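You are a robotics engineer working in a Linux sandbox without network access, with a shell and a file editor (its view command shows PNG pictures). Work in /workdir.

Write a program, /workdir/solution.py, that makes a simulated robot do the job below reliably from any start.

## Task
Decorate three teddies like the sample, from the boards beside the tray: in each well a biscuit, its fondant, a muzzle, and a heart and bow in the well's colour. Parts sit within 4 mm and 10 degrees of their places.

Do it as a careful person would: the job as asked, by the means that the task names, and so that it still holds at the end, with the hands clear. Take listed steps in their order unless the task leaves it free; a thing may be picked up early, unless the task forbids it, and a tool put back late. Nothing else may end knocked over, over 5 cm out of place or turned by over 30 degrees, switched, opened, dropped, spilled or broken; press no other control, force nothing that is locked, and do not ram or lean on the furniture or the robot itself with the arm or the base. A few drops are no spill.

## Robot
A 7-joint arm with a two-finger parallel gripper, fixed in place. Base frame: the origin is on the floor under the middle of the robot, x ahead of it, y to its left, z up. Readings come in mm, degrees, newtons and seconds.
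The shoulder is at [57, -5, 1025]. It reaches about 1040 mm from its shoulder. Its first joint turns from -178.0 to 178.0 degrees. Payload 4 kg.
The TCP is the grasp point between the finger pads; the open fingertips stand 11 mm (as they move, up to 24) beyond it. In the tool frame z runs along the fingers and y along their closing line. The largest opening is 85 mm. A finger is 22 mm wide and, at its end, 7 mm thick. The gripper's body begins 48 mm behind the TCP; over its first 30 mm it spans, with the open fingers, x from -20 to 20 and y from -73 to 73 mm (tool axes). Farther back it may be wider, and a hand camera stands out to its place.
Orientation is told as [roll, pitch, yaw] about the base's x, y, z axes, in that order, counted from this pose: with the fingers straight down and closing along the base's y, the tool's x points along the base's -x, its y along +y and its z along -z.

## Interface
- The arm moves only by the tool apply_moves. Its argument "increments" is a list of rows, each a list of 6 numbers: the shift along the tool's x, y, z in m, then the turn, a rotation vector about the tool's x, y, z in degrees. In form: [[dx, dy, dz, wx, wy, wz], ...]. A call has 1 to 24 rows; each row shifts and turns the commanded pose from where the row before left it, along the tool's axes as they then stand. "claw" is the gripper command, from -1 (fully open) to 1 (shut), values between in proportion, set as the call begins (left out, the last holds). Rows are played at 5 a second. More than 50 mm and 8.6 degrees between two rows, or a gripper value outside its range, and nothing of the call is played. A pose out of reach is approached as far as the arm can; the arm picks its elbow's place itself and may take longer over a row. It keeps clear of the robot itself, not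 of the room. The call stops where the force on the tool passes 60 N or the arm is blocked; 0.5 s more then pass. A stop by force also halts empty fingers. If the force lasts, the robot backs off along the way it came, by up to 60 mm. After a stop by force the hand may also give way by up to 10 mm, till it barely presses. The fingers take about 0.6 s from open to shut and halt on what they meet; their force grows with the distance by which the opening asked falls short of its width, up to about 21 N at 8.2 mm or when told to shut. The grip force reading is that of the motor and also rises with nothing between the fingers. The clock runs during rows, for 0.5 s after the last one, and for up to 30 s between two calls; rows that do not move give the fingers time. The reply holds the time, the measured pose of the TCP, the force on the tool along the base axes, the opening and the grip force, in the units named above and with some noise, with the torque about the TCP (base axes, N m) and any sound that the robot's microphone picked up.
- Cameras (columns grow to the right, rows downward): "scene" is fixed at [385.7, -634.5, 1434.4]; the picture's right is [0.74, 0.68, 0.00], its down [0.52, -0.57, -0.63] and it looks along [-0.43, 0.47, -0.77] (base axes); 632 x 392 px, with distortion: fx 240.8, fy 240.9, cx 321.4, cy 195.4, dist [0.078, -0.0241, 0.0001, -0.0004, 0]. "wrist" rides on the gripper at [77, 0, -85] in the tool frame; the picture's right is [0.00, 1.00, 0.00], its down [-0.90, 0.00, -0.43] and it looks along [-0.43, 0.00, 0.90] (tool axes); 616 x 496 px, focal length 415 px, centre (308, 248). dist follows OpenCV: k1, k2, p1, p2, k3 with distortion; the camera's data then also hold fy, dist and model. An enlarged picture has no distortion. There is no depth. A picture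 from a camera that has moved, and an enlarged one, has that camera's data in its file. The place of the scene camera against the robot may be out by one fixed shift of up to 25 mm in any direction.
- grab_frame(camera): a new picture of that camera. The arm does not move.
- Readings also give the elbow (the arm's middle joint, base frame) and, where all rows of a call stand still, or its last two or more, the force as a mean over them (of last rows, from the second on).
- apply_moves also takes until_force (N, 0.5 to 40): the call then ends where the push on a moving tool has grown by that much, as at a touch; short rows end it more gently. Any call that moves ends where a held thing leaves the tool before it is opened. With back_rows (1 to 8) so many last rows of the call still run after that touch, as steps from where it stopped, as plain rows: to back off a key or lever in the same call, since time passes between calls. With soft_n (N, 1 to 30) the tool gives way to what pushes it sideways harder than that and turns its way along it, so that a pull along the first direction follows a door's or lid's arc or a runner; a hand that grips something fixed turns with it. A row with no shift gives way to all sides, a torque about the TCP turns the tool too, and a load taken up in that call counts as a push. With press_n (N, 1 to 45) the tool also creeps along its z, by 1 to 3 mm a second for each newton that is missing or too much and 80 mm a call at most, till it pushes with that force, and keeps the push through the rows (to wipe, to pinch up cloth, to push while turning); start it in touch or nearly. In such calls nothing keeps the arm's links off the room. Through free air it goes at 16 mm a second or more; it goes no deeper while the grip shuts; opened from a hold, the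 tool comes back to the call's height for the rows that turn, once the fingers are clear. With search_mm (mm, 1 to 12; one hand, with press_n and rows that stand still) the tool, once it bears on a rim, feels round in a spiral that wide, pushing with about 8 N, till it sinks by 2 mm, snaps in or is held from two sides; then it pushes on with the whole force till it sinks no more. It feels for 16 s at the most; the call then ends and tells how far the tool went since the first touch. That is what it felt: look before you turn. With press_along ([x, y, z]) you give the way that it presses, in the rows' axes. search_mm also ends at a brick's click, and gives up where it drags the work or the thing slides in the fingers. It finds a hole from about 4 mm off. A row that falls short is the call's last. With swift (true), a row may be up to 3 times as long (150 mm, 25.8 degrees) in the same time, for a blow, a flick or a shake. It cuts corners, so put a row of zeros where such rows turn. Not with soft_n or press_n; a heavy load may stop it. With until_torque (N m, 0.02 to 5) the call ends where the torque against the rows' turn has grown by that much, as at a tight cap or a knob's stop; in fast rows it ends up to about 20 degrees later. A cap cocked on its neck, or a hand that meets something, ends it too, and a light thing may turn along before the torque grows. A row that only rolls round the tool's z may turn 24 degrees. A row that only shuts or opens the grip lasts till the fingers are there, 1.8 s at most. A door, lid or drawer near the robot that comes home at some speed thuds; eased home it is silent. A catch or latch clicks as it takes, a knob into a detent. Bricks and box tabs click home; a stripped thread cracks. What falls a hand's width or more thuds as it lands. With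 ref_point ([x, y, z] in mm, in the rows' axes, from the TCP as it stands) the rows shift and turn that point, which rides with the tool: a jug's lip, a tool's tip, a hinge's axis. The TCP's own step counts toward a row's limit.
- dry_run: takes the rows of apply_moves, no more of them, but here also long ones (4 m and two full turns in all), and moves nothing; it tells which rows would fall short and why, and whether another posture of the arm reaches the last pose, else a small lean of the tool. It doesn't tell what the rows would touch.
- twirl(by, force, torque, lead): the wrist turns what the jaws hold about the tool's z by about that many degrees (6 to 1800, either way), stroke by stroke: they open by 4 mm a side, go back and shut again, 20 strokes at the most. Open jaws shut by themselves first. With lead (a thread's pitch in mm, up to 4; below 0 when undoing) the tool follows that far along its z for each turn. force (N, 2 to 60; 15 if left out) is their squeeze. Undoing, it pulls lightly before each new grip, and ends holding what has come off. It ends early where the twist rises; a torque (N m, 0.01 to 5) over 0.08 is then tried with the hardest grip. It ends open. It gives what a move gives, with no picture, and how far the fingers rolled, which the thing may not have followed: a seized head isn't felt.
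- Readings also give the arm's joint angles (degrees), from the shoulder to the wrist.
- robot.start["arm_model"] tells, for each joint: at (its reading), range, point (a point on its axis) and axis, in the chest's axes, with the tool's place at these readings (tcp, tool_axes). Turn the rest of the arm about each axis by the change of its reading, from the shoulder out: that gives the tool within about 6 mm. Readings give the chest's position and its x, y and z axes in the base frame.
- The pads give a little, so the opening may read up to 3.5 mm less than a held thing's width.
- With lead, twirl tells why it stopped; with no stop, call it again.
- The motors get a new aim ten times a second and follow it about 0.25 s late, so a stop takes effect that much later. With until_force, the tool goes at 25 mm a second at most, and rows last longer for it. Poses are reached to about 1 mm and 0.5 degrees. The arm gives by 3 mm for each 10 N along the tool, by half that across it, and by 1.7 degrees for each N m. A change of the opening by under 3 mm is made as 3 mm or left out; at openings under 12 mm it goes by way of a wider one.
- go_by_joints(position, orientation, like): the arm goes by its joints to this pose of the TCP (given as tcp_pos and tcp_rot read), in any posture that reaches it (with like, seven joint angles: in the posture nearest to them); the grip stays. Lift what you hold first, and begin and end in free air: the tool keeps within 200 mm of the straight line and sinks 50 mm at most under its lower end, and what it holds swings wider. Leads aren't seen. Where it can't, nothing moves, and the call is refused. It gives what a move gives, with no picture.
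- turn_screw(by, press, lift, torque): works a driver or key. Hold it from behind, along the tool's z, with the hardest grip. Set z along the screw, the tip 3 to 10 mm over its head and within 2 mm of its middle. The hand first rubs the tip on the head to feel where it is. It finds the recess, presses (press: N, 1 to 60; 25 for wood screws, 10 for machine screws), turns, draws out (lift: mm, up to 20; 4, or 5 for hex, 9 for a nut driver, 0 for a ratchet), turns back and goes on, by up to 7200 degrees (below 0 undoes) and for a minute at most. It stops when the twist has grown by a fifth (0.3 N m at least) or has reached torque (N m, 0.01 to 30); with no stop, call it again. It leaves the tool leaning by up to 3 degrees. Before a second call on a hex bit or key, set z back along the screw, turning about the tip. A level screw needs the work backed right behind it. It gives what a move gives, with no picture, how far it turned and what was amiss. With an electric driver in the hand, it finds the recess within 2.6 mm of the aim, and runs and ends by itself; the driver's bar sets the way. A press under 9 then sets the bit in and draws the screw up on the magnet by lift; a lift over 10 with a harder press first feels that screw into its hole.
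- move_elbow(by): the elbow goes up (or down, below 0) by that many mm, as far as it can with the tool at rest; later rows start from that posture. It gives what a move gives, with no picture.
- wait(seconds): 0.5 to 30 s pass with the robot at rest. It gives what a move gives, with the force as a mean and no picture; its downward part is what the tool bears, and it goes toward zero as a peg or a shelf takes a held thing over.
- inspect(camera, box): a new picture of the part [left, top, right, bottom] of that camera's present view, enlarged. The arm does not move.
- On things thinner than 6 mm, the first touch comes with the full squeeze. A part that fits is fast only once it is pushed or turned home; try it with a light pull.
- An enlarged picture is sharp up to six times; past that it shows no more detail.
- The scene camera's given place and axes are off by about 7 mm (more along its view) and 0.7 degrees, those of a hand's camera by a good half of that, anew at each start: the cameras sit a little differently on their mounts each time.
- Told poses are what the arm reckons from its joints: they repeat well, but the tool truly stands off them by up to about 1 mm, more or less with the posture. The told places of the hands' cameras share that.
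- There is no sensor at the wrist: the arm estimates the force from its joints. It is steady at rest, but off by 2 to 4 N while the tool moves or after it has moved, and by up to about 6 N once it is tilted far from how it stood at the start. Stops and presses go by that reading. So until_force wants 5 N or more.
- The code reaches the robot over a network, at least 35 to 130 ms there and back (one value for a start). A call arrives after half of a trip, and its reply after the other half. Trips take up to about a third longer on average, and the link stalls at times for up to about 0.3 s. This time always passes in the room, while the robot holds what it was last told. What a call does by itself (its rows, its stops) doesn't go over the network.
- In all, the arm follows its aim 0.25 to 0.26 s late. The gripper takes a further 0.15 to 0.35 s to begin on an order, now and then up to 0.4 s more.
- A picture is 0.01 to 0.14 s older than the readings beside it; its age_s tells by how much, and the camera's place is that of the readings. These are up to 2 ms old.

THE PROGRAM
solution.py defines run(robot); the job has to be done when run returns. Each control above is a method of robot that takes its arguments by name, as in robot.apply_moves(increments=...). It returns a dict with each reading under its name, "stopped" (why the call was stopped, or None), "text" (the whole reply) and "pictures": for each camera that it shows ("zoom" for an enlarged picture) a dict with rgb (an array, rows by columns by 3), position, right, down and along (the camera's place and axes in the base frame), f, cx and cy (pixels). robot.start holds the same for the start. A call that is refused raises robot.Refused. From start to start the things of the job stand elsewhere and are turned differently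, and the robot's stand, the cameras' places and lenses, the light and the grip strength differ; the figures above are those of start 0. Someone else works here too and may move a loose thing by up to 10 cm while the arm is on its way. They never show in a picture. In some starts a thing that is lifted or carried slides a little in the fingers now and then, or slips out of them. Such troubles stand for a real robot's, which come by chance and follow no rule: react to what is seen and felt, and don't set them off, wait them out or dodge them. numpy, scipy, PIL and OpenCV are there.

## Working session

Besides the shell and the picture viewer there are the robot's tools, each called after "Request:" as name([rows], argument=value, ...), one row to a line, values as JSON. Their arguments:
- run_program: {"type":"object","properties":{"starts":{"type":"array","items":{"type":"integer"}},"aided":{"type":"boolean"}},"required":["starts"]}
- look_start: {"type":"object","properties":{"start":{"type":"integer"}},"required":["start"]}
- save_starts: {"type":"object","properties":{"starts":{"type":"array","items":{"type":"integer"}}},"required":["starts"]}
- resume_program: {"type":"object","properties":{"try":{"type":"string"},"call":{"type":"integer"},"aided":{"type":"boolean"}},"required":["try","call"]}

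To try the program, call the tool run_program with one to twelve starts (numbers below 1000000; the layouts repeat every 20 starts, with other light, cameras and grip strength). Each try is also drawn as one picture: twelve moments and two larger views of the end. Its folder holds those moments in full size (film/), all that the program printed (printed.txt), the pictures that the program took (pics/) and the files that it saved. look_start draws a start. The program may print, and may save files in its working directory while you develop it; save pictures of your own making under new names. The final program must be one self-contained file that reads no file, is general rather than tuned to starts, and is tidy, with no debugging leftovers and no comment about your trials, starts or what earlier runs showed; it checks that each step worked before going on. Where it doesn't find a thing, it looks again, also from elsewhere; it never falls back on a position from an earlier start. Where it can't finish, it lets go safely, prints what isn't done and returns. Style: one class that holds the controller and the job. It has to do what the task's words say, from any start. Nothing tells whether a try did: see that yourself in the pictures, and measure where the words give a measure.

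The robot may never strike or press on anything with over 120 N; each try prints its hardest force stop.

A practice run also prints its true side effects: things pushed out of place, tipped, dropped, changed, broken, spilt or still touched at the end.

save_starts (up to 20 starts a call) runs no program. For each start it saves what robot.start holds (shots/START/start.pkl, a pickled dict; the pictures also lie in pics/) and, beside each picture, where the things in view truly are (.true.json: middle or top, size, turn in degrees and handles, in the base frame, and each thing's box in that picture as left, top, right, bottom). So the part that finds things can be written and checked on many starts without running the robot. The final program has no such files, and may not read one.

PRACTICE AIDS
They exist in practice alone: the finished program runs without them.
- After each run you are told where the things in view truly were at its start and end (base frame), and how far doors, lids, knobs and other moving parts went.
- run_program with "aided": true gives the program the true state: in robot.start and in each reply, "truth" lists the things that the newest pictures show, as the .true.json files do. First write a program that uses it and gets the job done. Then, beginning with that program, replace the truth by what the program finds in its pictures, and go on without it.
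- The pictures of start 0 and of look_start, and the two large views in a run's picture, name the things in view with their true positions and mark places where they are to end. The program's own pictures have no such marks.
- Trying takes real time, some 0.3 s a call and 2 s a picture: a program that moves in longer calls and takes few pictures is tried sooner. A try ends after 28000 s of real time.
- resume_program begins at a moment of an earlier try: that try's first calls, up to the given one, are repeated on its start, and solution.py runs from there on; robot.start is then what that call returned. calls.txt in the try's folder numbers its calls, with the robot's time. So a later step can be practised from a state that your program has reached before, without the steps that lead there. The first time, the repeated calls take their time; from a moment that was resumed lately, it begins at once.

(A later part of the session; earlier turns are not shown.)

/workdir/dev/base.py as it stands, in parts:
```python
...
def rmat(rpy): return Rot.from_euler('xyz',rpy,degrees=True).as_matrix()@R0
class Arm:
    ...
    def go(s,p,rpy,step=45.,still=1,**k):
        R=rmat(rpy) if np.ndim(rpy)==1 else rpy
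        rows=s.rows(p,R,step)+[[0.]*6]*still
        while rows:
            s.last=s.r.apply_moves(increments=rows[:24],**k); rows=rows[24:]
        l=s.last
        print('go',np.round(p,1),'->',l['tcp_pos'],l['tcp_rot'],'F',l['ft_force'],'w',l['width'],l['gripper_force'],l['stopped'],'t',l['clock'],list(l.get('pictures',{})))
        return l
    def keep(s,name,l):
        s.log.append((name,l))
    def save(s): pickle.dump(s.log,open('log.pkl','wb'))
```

Request:
run_program(starts=[7], aided=true)

```text
start 7: the program ran to its end; ended at 24 s after 30 calls; force stops 0; side effects: none; picture: runs/004_start7/film.png
truly, at the start (base frame, mm): teddy tray middle [525.0, 380.0, 754.0], turned -44.0 degrees; bare teddy biscuit middle [270.0, 639.0, 765.0], turned -49.0 degrees; fondant teddy cover middle [675.0, 213.0, 764.0], turned -39.0 degrees; sugar muzzle middle [251.0, 514.0, 764.0], turned -49.0 degrees; tummy heart middle [735.0, 61.0, 764.0], turned -39.0 degrees; bare teddy biscuit middle [324.0, 577.0, 765.0], turned -49.0 degrees; fondant teddy cover middle [739.0, 162.0, 764.0], turned -39.0 degrees; sugar muzzle middle [280.0, 480.0, 764.0], turned -49.0 degrees; tummy heart middle [610.0, 161.0, 764.0], turned -39.0 degrees; bare teddy biscuit middle [378.0, 515.0, 765.0], turned -49.0 degrees; fondant teddy cover middle [803.0, 111.0, 764.0], turned -39.0 degrees; sugar muzzle middle [310.0, 446.0, 764.0], turned -49.0 degrees; tummy heart middle [673.0, 111.0, 764.0], turned -39.0 degrees; sample teddy middle [200.0, 575.0, 763.0], turned -49.0 degrees; biscuit board middle [285.0, 543.0, 756.0], turned -49.0 degrees; fondant bear middle [380.0, 685.0, 758.0]
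truly, at the end (base frame, mm): teddy tray middle [525.0, 380.0, 754.0], turned -44.0 degrees; bare teddy biscuit middle [270.0, 639.0, 765.0], turned -49.0 degrees; fondant teddy cover middle [675.0, 213.0, 764.0], turned -39.0 degrees; sugar muzzle middle [251.0, 514.0, 764.0], turned -49.0 degrees; tummy heart middle [735.0, 61.0, 764.0], turned -39.0 degrees; sugar bow middle [623.0, 112.0, 765.0], turned -39.0 degrees; bare teddy biscuit middle [324.0, 577.0, 765.0], turned -49.0 degrees; fondant teddy cover middle [739.0, 162.0, 764.0], turned -39.0 degrees; sugar muzzle middle [280.0, 480.0, 764.0], turned -49.0 degrees; tummy heart middle [610.0, 161.0, 764.0], turned -39.0 degrees; sugar bow middle [685.0, 62.0, 765.0], turned -39.0 degrees; bare teddy biscuit middle [378.0, 515.0, 765.0], turned -49.0 degrees; fondant teddy cover middle [803.0, 111.0, 764.0], turned -39.0 degrees; sugar muzzle middle [310.0, 446.0, 764.0], turned -49.0 degrees; tummy heart middle [673.0, 111.0, 764.0], turned -39.0 degrees; sugar bow middle [748.0, 12.0, 764.0], turned -39.0 degrees
truly, parts that move: pink gift box lid turns from 0 (shut) to 125 (open) degrees: -0 at the start, -0 to -0 on the way, -0 at the end
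go [260.3 521.5 932.2] -> [260.4, 521.1, 932.4] [0.2, 25.5, -139.0] F [1.5, 0.4, -1.2] w 85.2 0.2 None t 4.4 []
[98.1, 29.1, 30.8, 100.1, -1.8, 32.4, -31.1]
go [175.2 553.5 842.2] -> [175.3, 553.2, 842.2] [0.3, 25.5, -138.9] F [1.5, -0.6, -0.7] w 85.2 0.1 None t 5.8 []
[108.5, 40.6, 31.3, 101.4, -3.8, 24.1, -42.7]
go [203.7 578.2 848.5] -> [203.9, 577.5, 848.4] [0.1, -0.2, -139.0] F [1.0, -0.1, -0.6] w 85.2 0.0 None t 7.5 []
[83.3, 49.2, 15.2, 68.8, -12.7, 63.9, -26.6]
go [284.7 483.2 848.5] -> [284.7, 482.2, 848.4] [0.0, -0.1, -139.1] F [1.7, 0.4, -0.4] w 85.2 0.0 None t 9.1 []
[73.2, 41.5, 14.2, 84.9, -11.5, 55.2, -14.9]
go [327.7 580.2 848.5] -> [327.6, 579.7, 848.5] [0.1, -0.2, -139.0] F [0.9, -0.4, 0.5] w 85.2 0.1 None t 10.7 []
[70.7, 55.1, 13.7, 55.6, -11.9, 70.7, -17.8]
go [502.2 356.4 912.2] -> [501.7, 355.8, 911.3] [0.1, 25.6, -134.0] F [0.9, 0.7, -0.2] w 85.2 0.0 None t 13.7 []
[39.7, 27.9, 4.5, 103.1, -15.1, 24.5, 22.2]
go [502.2 356.4 842.2] -> [501.6, 356.0, 842.3] [0.1, 25.6, -134.0] F [0.6, 0.9, -0.6] w 85.2 0.0 None t 15.8 []
[36.4, 35.1, -0.3, 107.0, -17.0, 13.2, 25.2]
go [528.4 383.5 848.5] -> [527.8, 383.4, 848.6] [0.2, -0.3, -134.0] F [1.2, -0.2, -0.1] w 85.2 0.0 None t 17.6 []
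[42.5, 50.1, 6.8, 65.8, -5.5, 64.7, 10.2]
go [686.4  96.5 932.2] -> [686.2, 95.8, 932.7] [0.0, 25.3, -129.1] F [0.6, 0.4, -1.0] w 85.2 0.0 None t 20.3 []
[-6.5, 39.1, -10.1, 78.0, -17.4, 48.2, 60.5]
go [683.1  93.8 848.5] -> [682.1, 92.8, 849.2] [0.0, -0.2, -129.1] F [0.7, 0.1, -0.1] w 85.2 0.1 None t 21.9 []
[9.7, 53.4, 3.0, 58.5, -2.4, 68.3, 43.8]
go [742.1 165.8 848.5] -> [741.8, 165.5, 848.5] [0.0, -0.2, -129.1] F [0.6, -0.9, 0.3] w 85.2 0.0 None t 23.5 []
[14.3, 67.6, 3.4, 27.1, -3.0, 85.4, 38.1]
```

```bash
cd /workdir; cat > dev/mont.py <<'E'
import sys,pickle,numpy as np,cv2
def mont(ims,out,cols=3,labels=None):
    W=max(i.shape[1] for i in ims);H=max(i.shape[0] for i in ims)
    rows=(len(ims)+cols-1)//cols
    M=np.zeros((H*rows,W*cols,3),np.uint8)
    for k,i in enumerate(ims):
        y,x=(k//cols)*H,(k%cols)*W
        M[y:y+i.shape[0],x:x+i.shape[1]]=i if i.ndim==3 else i[...,None]
        if labels: cv2.putText(M,str(labels[k]),(x+4,y+14),0,0.45,(255,255,0),1)
    cv2.imwrite(out,M[...,::-1])
if __name__=='__main__':
    L=pickle.load(open(sys.argv[1],'rb'))
    for kind in ['wrist','zoom']:
        S=[(n,l['pictures'][kind]['rgb']) for n,l in L if kind in l.get('pictures',{})]
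        if S: mont([s[1] for s in S],f'pics/{kind}.png',3,[s[0] for s in S]); print(kind,[s[1].shape for s in S])
E
python3 dev/mont.py runs/004_start7/log.pkl; python3 -c "
import pickle
L=pickle.load(open('runs/004_start7/log.pkl','rb'))
n,l=L[2]
print(n,{k:v for k,v in l.items() if k!='pictures'}); print({k:v for k,v in l['pictures']['zoom'].items() if k!='rgb'})
n,l=L[1]
print({k:v for k,v in l['pictures']['wrist'].items() if k!='rgb'})
"
```

```text
wrist [(496, 616, 3), (496, 616, 3), (496, 616, 3), (496, 616, 3), (496, 616, 3), (496, 616, 3), (496, 616, 3), (496, 616, 3), (496, 616, 3), (496, 616, 3), (496, 616, 3)]
zoom [(496, 616, 3), (496, 616, 3), (496, 616, 3), (496, 616, 3), (496, 616, 3), (496, 616, 3), (496, 616, 3), (496, 616, 3)]
samplez {'stopped': None, 'text': '2.48 times; it has an f, cx and cy of its own', '2.48 times; it has an f, cx and cy of its own': '', 'truth': [{'name': 'teddy tray', 'centre': [525.0, 380.0, 754.0], 'size': [270.0, 100.0, 9.0], 'yaw': -44.0, 'tilt': 0, 'foot_top_z': [750.0, 759.0]}, {'name': 'bare teddy biscuit', 'centre': [270.0, 639.0, 765.0], 'size': [60.0, 60.0, 6.0], 'yaw': -49.0, 'tilt': 0, 'foot_top_z': [762.0, 768.0]}, {'name': 'fondant teddy cover', 'centre': [675.0, 213.0, 764.0], 'size': [58.0, 58.0, 4.0], 'yaw': -39.0, 'tilt': 0, 'foot_top_z': [762.0, 766.0]}, {'name': 'sugar muzzle', 'centre': [251.0, 514.0, 764.0], 'size': [14.0, 14.0, 5.0], 'yaw': -49.0, 'tilt': 0, 'foot_top_z': [762.0, 767.0]}, {'name': 'tummy heart', 'centre': [735.0, 61.0, 764.0], 'size': [19.0, 17.0, 4.0], 'yaw': -39.0, 'tilt': 0, 'foot_top_z': [762.0, 766.0]}, {'name': 'bare teddy biscuit', 'centre': [324.0, 577.0, 765.0], 'size': [60.0, 60.0, 6.0], 'yaw': -49.0, 'tilt': 0, 'foot_top_z': [762.0, 768.0]}, {'name': 'fondant teddy cover', 'centre':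 [739.0, 162.0, 764.0], 'size': [58.0, 58.0, 4.0], 'yaw': -39.0, 'tilt': 0, 'foot_top_z': [762.0, 765.0]}, {'name': 'sugar muzzle', 'centre': [280.0, 480.0, 764.0], 'size': [14.0, 14.0, 5.0], 'yaw': -49.0, 'tilt': 0, 'foot_top_z': [762.0, 767.0]}, {'name': 'tummy heart', 'centre': [610.0, 161.0, 764.0], 'size': [19.0, 17.0, 4.0], 'yaw': -39.0, 'tilt': 0, 'foot_top_z': [762.0, 767.0]}, {'name': 'bare teddy biscuit', 'centre': [378.0, 515.0, 765.0], 'size': [60.0, 60.0, 6.0], 'yaw': -49.0, 'tilt': 0, 'foot_top_z': [762.0, 768.0]}, {'name': 'fondant teddy cover', 'centre': [803.0, 111.0, 764.0], 'size': [58.0, 58.0, 4.0], 'yaw': -39.0, 'tilt': 0, 'foot_top_z': [762.0, 765.0]}, {'name': 'sugar muzzle', 'centre': [310.0, 446.0, 764.0], 'size': [14.0, 14.0, 5.0], 'yaw': -49.0, 'tilt': 0, 'foot_top_z': [762.0, 767.0]}, {'name': 'tummy heart', 'centre': [673.0, 111.0, 764.0], 'size': [19.0, 17.0, 4.0], 'yaw': -39.0, 'tilt': 0, 'foot_top_z': [762.0, 767.0]}, {'name': 'sample teddy', 'centre': [200.0, 575.0, 763.0], 'size': [74.0, 88.0, 16.0], 'yaw': -49.0, 'tilt': 0, 'foot_top_z': [755.0, 771.0]}, {'name': 'biscuit board', 'centre': [285.0, 543.0, 756.0], 'size': [250.0, 190.0, 12.0], 'yaw': -49.0, 'tilt': 0, 'foot_top_z': [750.0, 762.0]}, {'name': 'fondant bear', 'centre': [331.0, 730.0, 758.0], 'corners': [[365.0, 736.0, 757.0], [335.0, 763.0, 757.0], [300.0, 733.0, 758.0], [334.0, 699.0, 758.0]], 'top_z': 759.0}]}
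{'position': array([200.3, 574.8, 951. ]), 'right': array([ 0.6563, -0.7545,  0.0044]), 'down': array([-7.545e-01, -6.563e-01, -5.000e-04]), 'along': array([ 0.0033, -0.003 , -1.    ]), 'f': 1029.8, 'cx': 308.0, 'cy': 248.0, 'age_s': 0.027}
{'position': array([200.4, 574.8, 951.1]), 'right': array([ 0.6563, -0.7544,  0.0049]), 'down': array([-7.544e-01, -6.563e-01, -6.000e-04]), 'along': array([ 0.0037, -0.0033, -1.    ]), 'f': 415.2, 'cx': 308.0, 'cy': 248.0, 'age_s': 0.024}
```

View /workdir/pics/wrist.png

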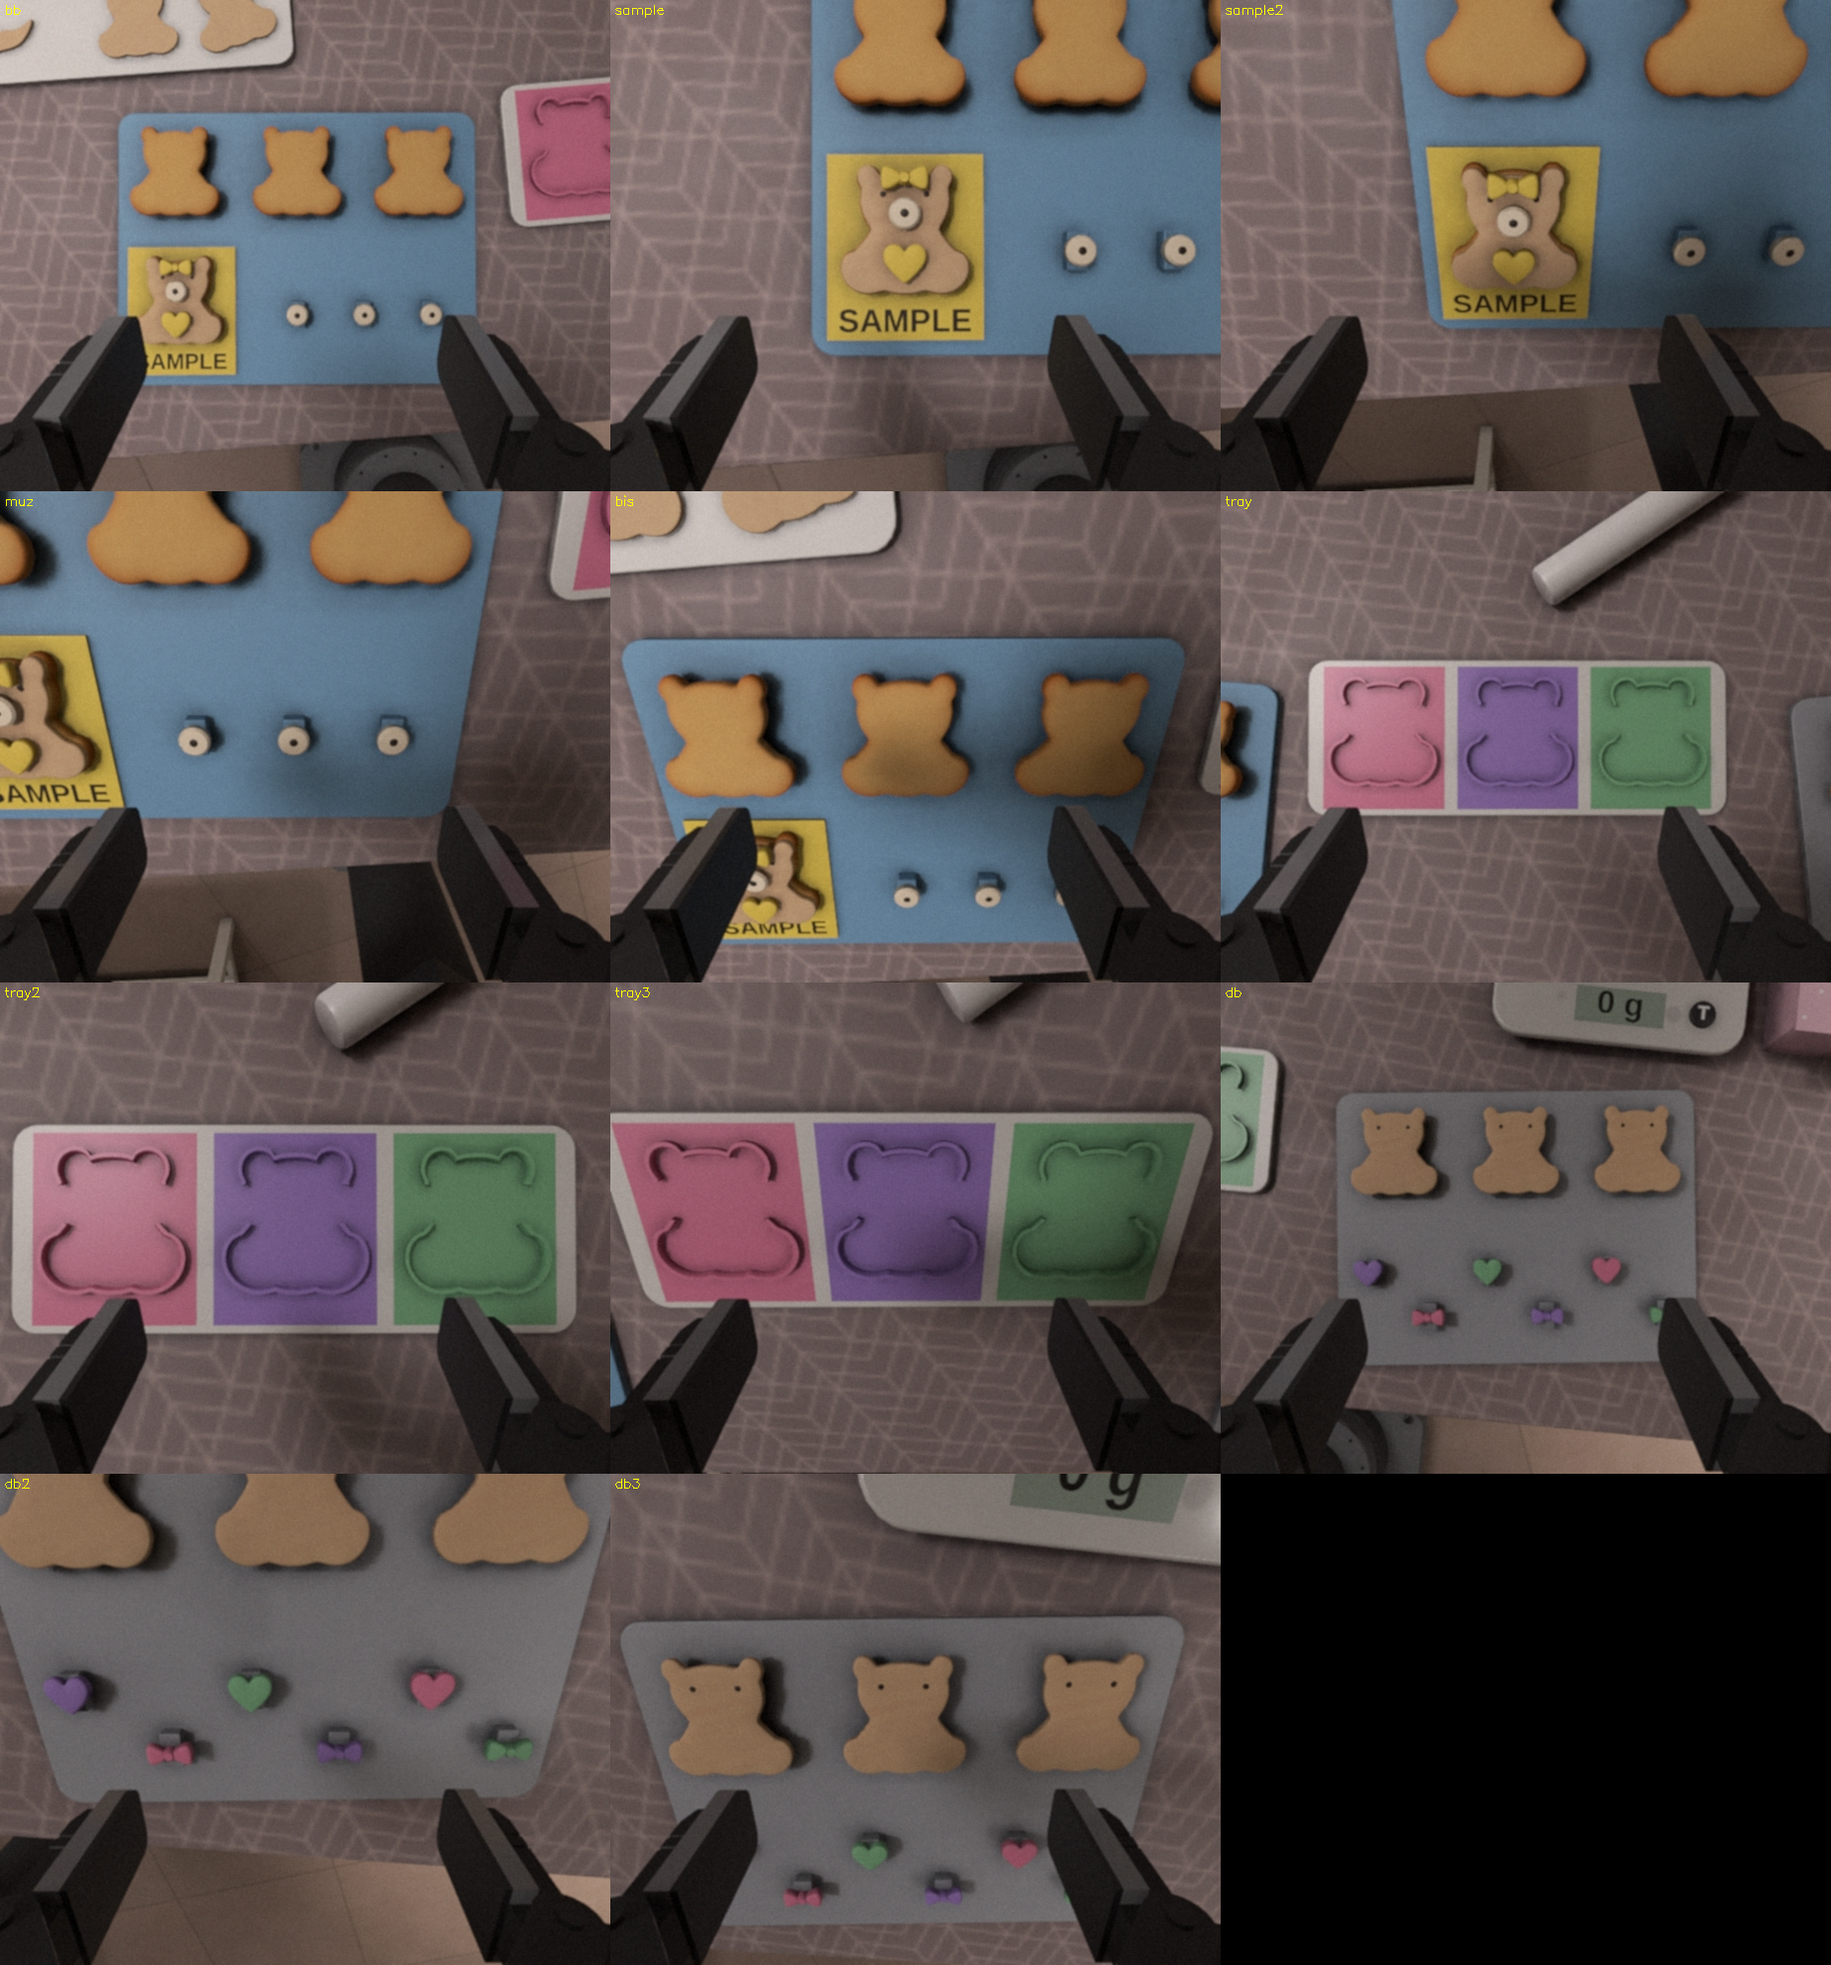

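View /workdir/pics/zoom.png

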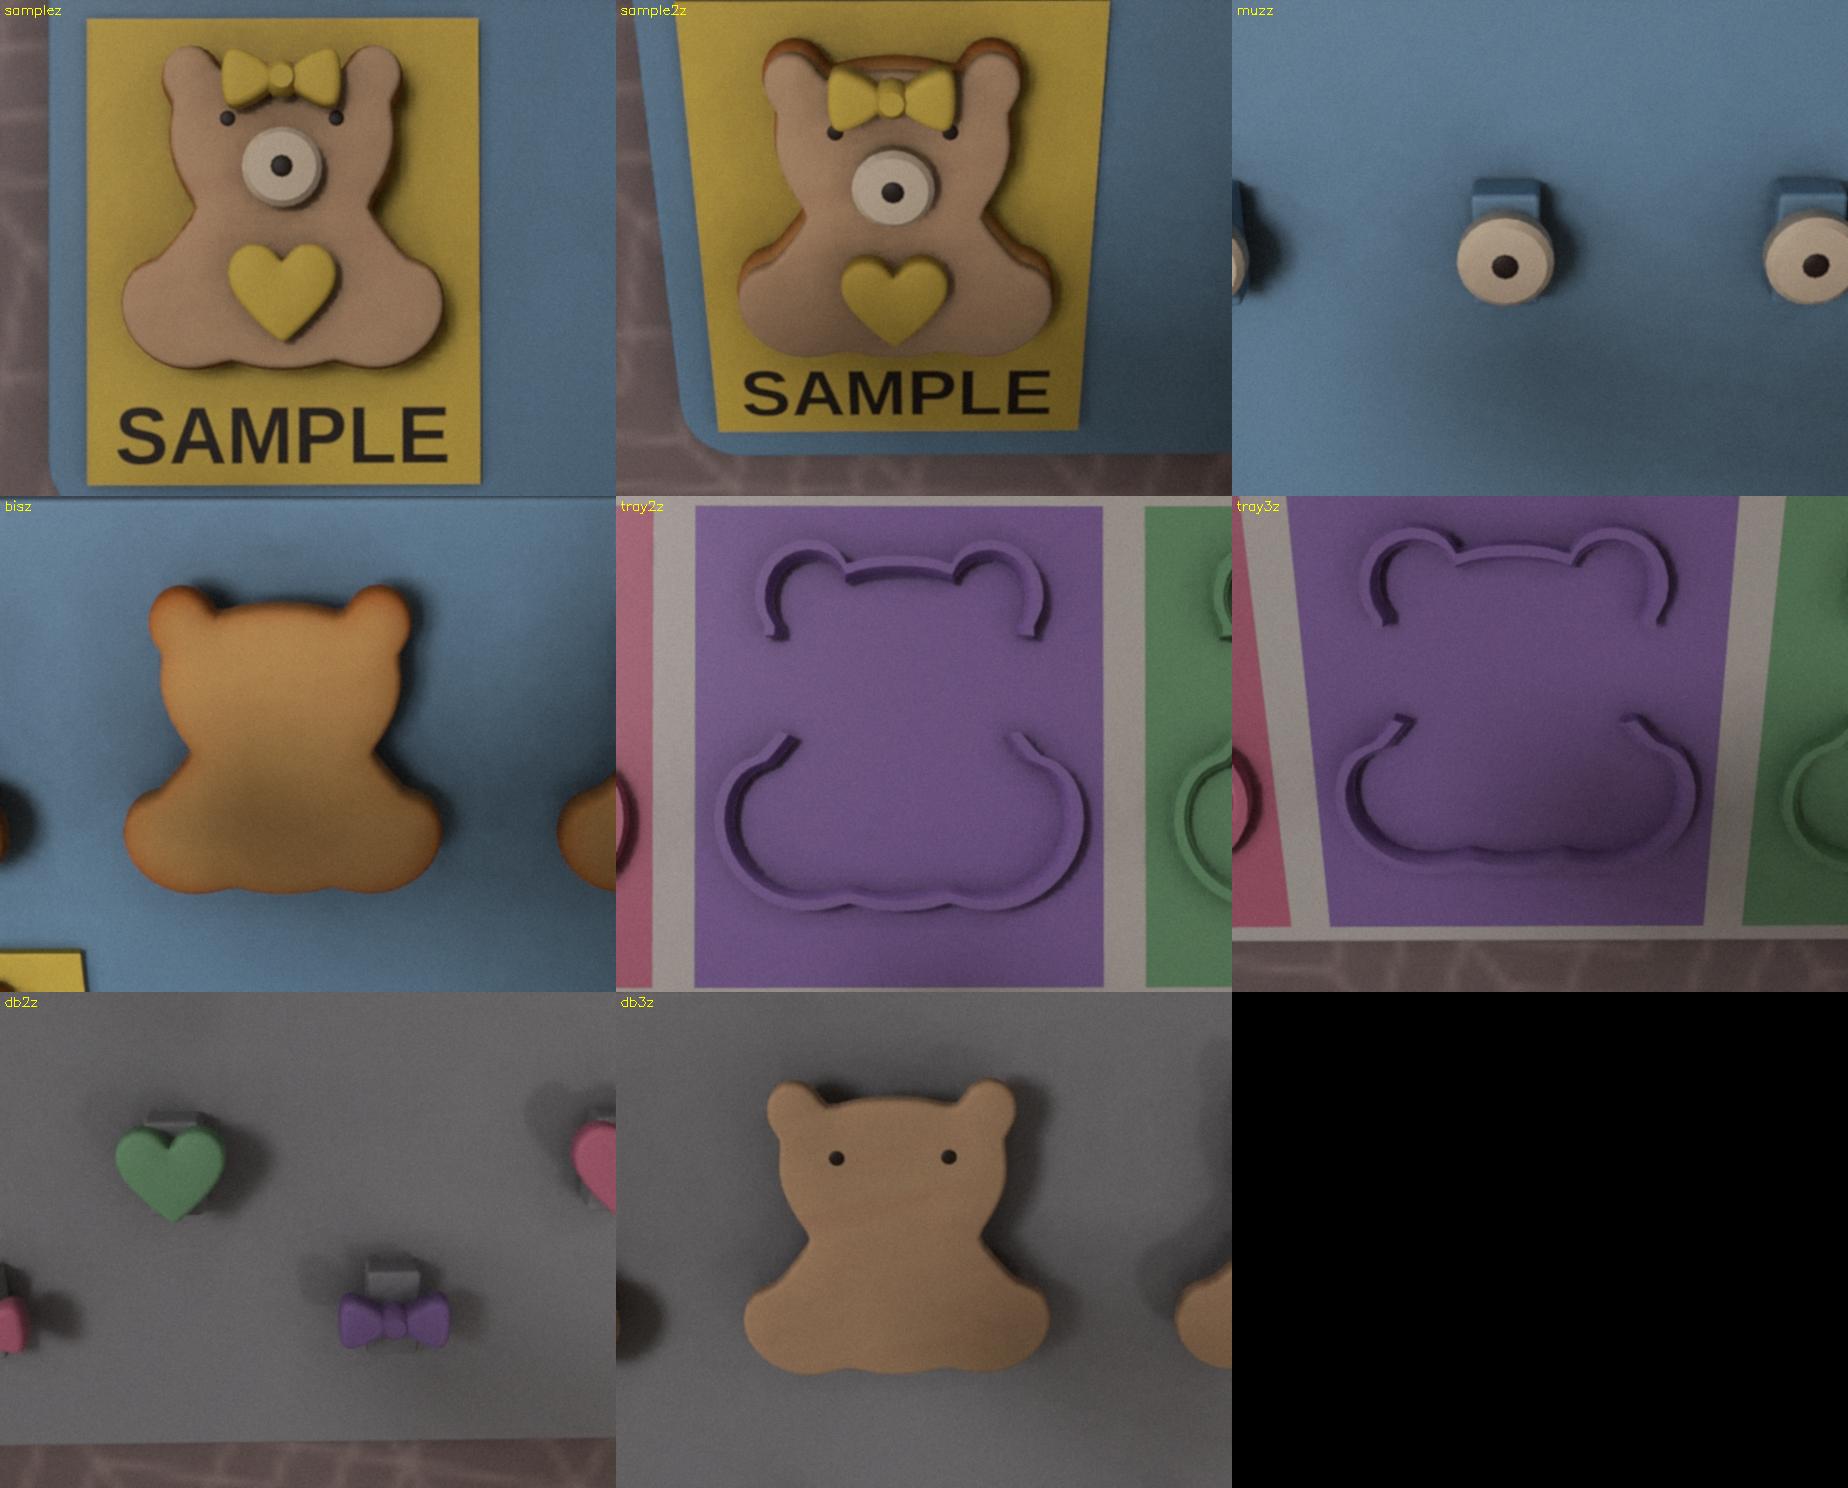

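```bash
cd /workdir; cat > dev/explore2.py <<'E'
def run(robot):
    a=Arm(robot)
    rpy=[0,0,-134]
    xy=[466,319]
    a.go([*xy,900],rpy)
    for i in range(3): a.go([*xy,900],rpy,still=2)
    for w in [85,70,55,44,30,20,12,0]:
        c=1-2*w/85
        a.go([*xy,780],rpy,claw=c,still=5)
        l=robot.apply_moves(increments=[[0,0,0.001,0,0,0]]*24,until_force=6)
        print('touch',w,l['width'],l['tcp_pos'],l['tcp_rot'],l['ft_force'],l['stopped'],l['clock'])
        if w==85: print(l['text'])
        l=robot.wait(seconds=0.5)
        print('  wait',l['tcp_pos'],l['ft_force'])
        a.p=np.array(l['tcp_pos']); 
        a.go([*xy,785],rpy,still=2)
        a.p=np.array(a.last['tcp_pos'])
        if w in (85,44,20,0): a.keep('w%d'%w,robot.grab_frame(camera='wrist'))
    for dz in [0.3,0.3,0.3,-0.3,-0.3,-0.3]:
        a.go(a.p+[0,0,dz],rpy,still=0)
    for dz in [0.3,0.3,0.3,-0.3,-0.3,-0.3]:
        a.go(a.p+[dz,0,0],rpy,still=0)
    print(robot.dry_run(increments=a.rows([803,111,785],rmat([0,0,-129]),step=400,ang=100))['text'])
    a.save()
E
cat dev/base.py dev/explore2.py > solution.py
```

```text
(no output)
```

Request:
run_program(starts=[7])

```text
start 7: the program ran to its end; ended at 78 s after 53 calls; force stops 0; side effects: none; picture: runs/005_start7/film.png
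truly, at the start (base frame, mm): teddy tray middle [525.0, 380.0, 754.0], turned -44.0 degrees; bare teddy biscuit middle [270.0, 639.0, 765.0], turned -49.0 degrees; fondant teddy cover middle [675.0, 213.0, 764.0], turned -39.0 degrees; sugar muzzle middle [251.0, 514.0, 764.0], turned -49.0 degrees; tummy heart middle [735.0, 61.0, 764.0], turned -39.0 degrees; bare teddy biscuit middle [324.0, 577.0, 765.0], turned -49.0 degrees; fondant teddy cover middle [739.0, 162.0, 764.0], turned -39.0 degrees; sugar muzzle middle [280.0, 480.0, 764.0], turned -49.0 degrees; tummy heart middle [610.0, 161.0, 764.0], turned -39.0 degrees; bare teddy biscuit middle [378.0, 515.0, 765.0], turned -49.0 degrees; fondant teddy cover middle [803.0, 111.0, 764.0], turned -39.0 degrees; sugar muzzle middle [310.0, 446.0, 764.0], turned -49.0 degrees; tummy heart middle [673.0, 111.0, 764.0], turned -39.0 degrees; sample teddy middle [200.0, 575.0, 763.0], turned -49.0 degrees; biscuit board middle [285.0, 543.0, 756.0], turned -49.0 degrees; fondant bear middle [380.0, 685.0, 758.0]
truly, at the end (base frame, mm): teddy tray middle [525.0, 380.0, 754.0], turned -44.0 degrees; bare teddy biscuit middle [270.0, 639.0, 765.0], turned -49.0 degrees; fondant teddy cover middle [675.0, 213.0, 764.0], turned -39.0 degrees; sugar muzzle middle [251.0, 514.0, 764.0], turned -49.0 degrees; bare teddy biscuit middle [324.0, 577.0, 765.0], turned -49.0 degrees; fondant teddy cover middle [739.0, 162.0, 764.0], turned -39.0 degrees; sugar muzzle middle [280.0, 480.0, 764.0], turned -49.0 degrees; bare teddy biscuit middle [378.0, 515.0, 765.0], turned -49.0 degrees; fondant teddy cover middle [803.0, 111.0, 764.0], turned -39.0 degrees; sugar muzzle middle [310.0, 446.0, 764.0], turned -49.0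 degrees; rolling pin middle [714.0, 416.0, 763.0], turned 170.0 degrees; biscuit board middle [285.0, 543.0, 756.0], turned -49.0 degrees; drying board middle [707.0, 122.0, 756.0], turned -39.0 degrees; fondant heart middle [727.0, 569.0, 759.0]; sample teddy middle [200.0, 575.0, 763.0], turned -49.0 degrees; heart cutter middle [601.0, 670.0, 760.0], turned -45.0 degrees
56.6 []
touch 12 12.3 [466.5, 319.3, 773.6] [-0.1, -0.1, -134.2] [0.3, -0.6, 0.7] stopped in row 11: the force on the tool changed by as much as was asked; the commanded pose now lies on the row's line, as far along as the tool got 59.3
  wait [466.7, 319.4, 773.6] [0.6, -0.4, 0.4]
go [466 319 785] -> [465.8, 319.0, 784.8] [-0.1, -0.1, -134.2] F [1.1, 0.3, -0.9] w 12.3 0.0 None t 61.5 []
go [466 319 780] -> [465.9, 319.2, 780.7] [-0.1, -0.1, -134.2] F [0.8, -0.2, -0.2] w 0.0 33.8 None t 63.3 []
touch 0 0.0 [465.6, 318.8, 773.3] [-0.1, -0.1, -134.2] [1.0, -0.9, 0.8] stopped in row 11: the force on the tool changed by as much as was asked; the commanded pose now lies on the row's line, as far along as the tool got 66.2
  wait [465.7, 318.9, 773.3] [0.9, -1.0, 0.3]
go [466 319 785] -> [466.1, 319.4, 784.6] [-0.1, -0.1, -134.2] F [1.1, -0.2, -0.3] w 0.0 33.4 None t 68.4 []
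go [466.1 319.4 784.9] -> [466.1, 319.4, 784.6] [-0.1, -0.1, -134.2] F [1.3, -0.2, -0.4] w 0.0 33.7 None t 69.3 []
go [466.1 319.4 785.2] -> [466.0, 319.4, 785.6] [-0.1, -0.1, -134.2] F [0.9, -0.3, -0.1] w 0.0 33.7 None t 70.1 []
go [466.1 319.4 785.5] -> [466.0, 319.4, 785.5] [-0.1, -0.1, -134.2] F [0.8, -0.6, -0.3] w 0.0 33.4 None t 70.8 []
go [466.1 319.4 785.2] -> [466.0, 319.4, 785.5] [-0.1, -0.1, -134.2] F [0.8, -0.6, -0.1] w 0.0 33.8 None t 71.6 []
go [466.1 319.4 784.9] -> [465.9, 319.4, 785.5] [-0.1, -0.1, -134.2] F [0.9, -0.7, -0.2] w 0.0 33.6 None t 72.4 []
go [466.1 319.4 784.6] -> [465.9, 319.3, 784.6] [-0.1, -0.1, -134.2] F [1.0, -0.7, -0.1] w 0.0 33.0 None t 73.2 []
go [466.4 319.4 784.6] -> [466.9, 318.7, 784.7] [-0.1, -0.1, -134.2] F [0.6, -0.4, -0.3] w 0.0 33.4 None t 74.0 []
go [466.7 319.4 784.6] -> [466.8, 318.7, 784.6] [-0.1, -0.1, -134.2] F [0.8, -0.5, -0.4] w 0.0 33.4 None t 74.7 []
go [467.  319.4 784.6] -> [466.9, 318.8, 784.7] [-0.1, -0.1, -134.2] F [0.7, -0.6, -0.1] w 0.0 33.8 None t 75.5 []
go [466.7 319.4 784.6] -> [466.9, 318.8, 784.7] [-0.1, -0.1, -134.2] F [0.6, -0.4, -0.1] w 0.0 34.0 None t 76.3 []
go [466.4 319.4 784.6] -> [466.9, 318.8, 784.7] [-0.1, -0.1, -134.2] F [0.6, -0.4, -0.1] w 0.0 33.6 None t 77.1 []
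go [466.1 319.4 784.6] -> [466.9, 318.8, 784.6] [-0.1, -0.1, -134.2] F [0.8, -0.5, -0.4] w 0.0 33.8 None t 77.8 []
would fall short: row 1 (row 1: joint 4 at its end (1 is at the shoulder); short by 23.0 mm and 0.0 degrees; no clear posture reaches the last pose from here; it does with the tool turned by [2.0, -15.0, 0.0] degrees about the base axes)
```

```bash
cd /workdir; cat runs/005_start7/printed.txt | cut -c1-200 | sed 's/stopped in row.*tool got/STOP/' | head -56; python3 dev/mont.py runs/005_start7/log.pkl
```

```text
go [466 319 900] -> [466.8, 318.5, 900.0] [0.1, -0.1, -133.9] F [1.4, 0.5, 0.1] w 85.2 0.2 None t 4.2 []
go [466 319 900] -> [466.4, 318.7, 900.2] [0.2, -0.1, -133.8] F [1.7, 0.7, 0.1] w 85.2 0.0 None t 5.3 []
go [466 319 900] -> [466.4, 318.7, 900.1] [0.2, -0.1, -133.8] F [1.8, 0.4, 0.2] w 85.2 0.0 None t 6.5 []
go [466 319 900] -> [466.4, 318.7, 900.1] [0.2, -0.1, -133.8] F [1.5, 0.4, 0.1] w 85.2 0.1 None t 7.7 []
go [466 319 780] -> [466.3, 318.7, 779.8] [0.1, -0.1, -133.8] F [1.5, 0.4, -0.2] w 85.2 0.0 None t 9.9 []
touch 85 85.2 [466.5, 318.9, 760.3] [0.0, -0.1, -133.8] [1.5, 0.8, 1.4] stopped in row 24: the force on the tool changed by as much as was asked; the commanded pose now lies on the row's line, as far 
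clock: 15.2
tcp_pos: [466.5, 318.9, 760.3]
tcp_rot: [0.0, -0.1, -133.8]
ft_force: [1.5, 0.8, 1.4]
ft_torque: [-0.1, 0.21, 0.14]
width: 85.2
gripper_force: 0.1
joint angles: [53.5, 49.7, 25.9, 92.1, -28.0, 44.9, 30.8]
elbow: [257.0, 255.9, 1295.1]
joints allow a turn about the tool's z of: [230.0, -210.0]
chest position: [0.1, 0.1, 1024.9]
chest axes: [[1.0, 0.0, 0.0], [0.0, 1.0, 0.0], [0.0, 0.0, 1.0]]
STOP
  wait [466.5, 319.0, 760.3] [1.3, 0.9, 1.4]
go [466 319 785] -> [465.9, 319.0, 784.5] [0.2, -0.1, -133.8] F [1.1, 0.8, -1.1] w 85.2 0.0 None t 17.4 []
go [466 319 780] -> [466.0, 318.9, 780.8] [0.1, -0.1, -133.8] F [1.6, -0.1, -0.6] w 70.5 0.0 None t 19.3 []
touch 70 70.5 [466.0, 318.8, 765.6] [-0.1, -0.1, -133.7] [0.1, -0.1, -0.3] stopped in row 19: the force on the tool changed by as much as was asked; the commanded pose now lies on the row's line, as f
  wait [466.0, 318.9, 765.6] [0.0, -0.3, -0.3]
go [466 319 785] -> [465.9, 319.0, 784.7] [-0.1, -0.1, -133.7] F [0.9, -0.2, -0.6] w 70.5 0.0 None t 25.9 []
go [466 319 780] -> [466.2, 319.0, 779.9] [-0.1, -0.1, -134.2] F [0.9, 0.1, -0.2] w 55.2 0.0 None t 27.7 []
touch 55 55.2 [466.5, 318.9, 769.4] [-0.1, -0.1, -134.2] [0.3, -1.2, 1.2] stopped in row 15: the force on the tool changed by as much as was asked; the commanded pose now lies on the row's line, as fa
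  wait [466.7, 319.1, 769.4] [0.8, -0.9, 0.5]
go [466 319 785] -> [465.1, 319.0, 784.7] [-0.1, -0.1, -134.2] F [0.7, -0.9, -0.2] w 55.2 0.0 None t 33.6 []
go [466 319 780] -> [466.3, 318.7, 780.3] [-0.1, -0.1, -134.2] F [1.7, 0.1, 0.7] w 44.4 0.1 None t 35.4 []
touch 44 44.4 [466.4, 318.6, 771.3] [-0.1, -0.1, -134.2] [0.2, -0.7, 1.0] stopped in row 14: the force on the tool changed by as much as was asked; the commanded pose now lies on the row's line, as fa
  wait [466.5, 318.8, 771.3] [0.5, -0.6, 0.5]
go [466 319 785] -> [466.1, 318.8, 784.9] [-0.1, -0.1, -134.2] F [0.6, -0.2, -0.6] w 44.4 0.1 None t 40.9 []
go [466 319 780] -> [465.8, 319.2, 779.9] [-0.1, -0.1, -134.2] F [1.1, 0.0, -1.0] w 30.3 0.0 None t 42.8 []
touch 30 30.3 [466.0, 319.2, 772.9] [-0.1, -0.1, -134.2] [-0.5, -0.4, 0.1] stopped in row 12: the force on the tool changed by as much as was asked; the commanded pose now lies on the row's line, as f
  wait [466.2, 319.4, 772.9] [-0.5, -0.1, -0.5]
go [466 319 785] -> [465.2, 319.1, 784.9] [-0.1, -0.1, -134.2] F [0.6, 0.2, -0.2] w 30.3 0.0 None t 47.9 []
go [466 319 780] -> [466.8, 318.9, 780.4] [-0.1, -0.1, -134.2] F [1.2, 0.0, 0.0] w 20.4 0.2 None t 49.7 []
touch 20 20.4 [466.2, 318.7, 773.3] [-0.1, -0.1, -134.2] [1.7, -1.0, 1.1] stopped in row 11: the force on the tool changed by as much as was asked; the commanded pose now lies on the row's line, as fa
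  wait [466.4, 318.8, 773.4] [1.7, -0.7, 0.8]
go [466 319 785] -> [465.4, 318.7, 785.2] [-0.1, -0.1, -134.2] F [0.6, -0.4, -1.2] w 20.4 0.0 None t 54.7 []
go [466 319 780] -> [466.6, 318.8, 779.7] [-0.1, -0.1, -134.2] F [0.3, -0.5, 0.0] w 12.3 0.1 None t 56.6 []
touch 12 12.3 [466.5, 319.3, 773.6] [-0.1, -0.1, -134.2] [0.3, -0.6, 0.7] stopped in row 11: the force on the tool changed by as much as was asked; the commanded pose now lies on the row's line, as fa
  wait [466.7, 319.4, 773.6] [0.6, -0.4, 0.4]
go [466 319 785] -> [465.8, 319.0, 784.8] [-0.1, -0.1, -134.2] F [1.1, 0.3, -0.9] w 12.3 0.0 None t 61.5 []
go [466 319 780] -> [465.9, 319.2, 780.7] [-0.1, -0.1, -134.2] F [0.8, -0.2, -0.2] w 0.0 33.8 None t 63.3 []
touch 0 0.0 [465.6, 318.8, 773.3] [-0.1, -0.1, -134.2] [1.0, -0.9, 0.8] stopped in row 11: the force on the tool changed by as much as was asked; the commanded pose now lies on the row's line, as far 
  wait [465.7, 318.9, 773.3] [0.9, -1.0, 0.3]
go [466 319 785] -> [466.1, 319.4, 784.6] [-0.1, -0.1, -134.2] F [1.1, -0.2, -0.3] w 0.0 33.4 None t 68.4 []
go [466.1 319.4 784.9] -> [466.1, 319.4, 784.6] [-0.1, -0.1, -134.2] F [1.3, -0.2, -0.4] w 0.0 33.7 None t 69.3 []
go [466.1 319.4 785.2] -> [466.0, 319.4, 785.6] [-0.1, -0.1, -134.2] F [0.9, -0.3, -0.1] w 0.0 33.7 None t 70.1 []
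go [466.1 319.4 785.5] -> [466.0, 319.4, 785.5] [-0.1, -0.1, -134.2] F [0.8, -0.6, -0.3] w 0.0 33.4 None t 70.8 []
go [466.1 319.4 785.2] -> [466.0, 319.4, 785.5] [-0.1, -0.1, -134.2] F [0.8, -0.6, -0.1] w 0.0 33.8 None t 71.6 []
go [466.1 319.4 784.9] -> [465.9, 319.4, 785.5] [-0.1, -0.1, -134.2] F [0.9, -0.7, -0.2] w 0.0 33.6 None t 72.4 []
go [466.1 319.4 784.6] -> [465.9, 319.3, 784.6] [-0.1, -0.1, -134.2] F [1.0, -0.7, -0.1] w 0.0 33.0 None t 73.2 []
go [466.4 319.4 784.6] -> [466.9, 318.7, 784.7] [-0.1, -0.1, -134.2] F [0.6, -0.4, -0.3] w 0.0 33.4 None t 74.0 []
wrist [(496, 616, 3), (496, 616, 3), (496, 616, 3), (496, 616, 3)]
```

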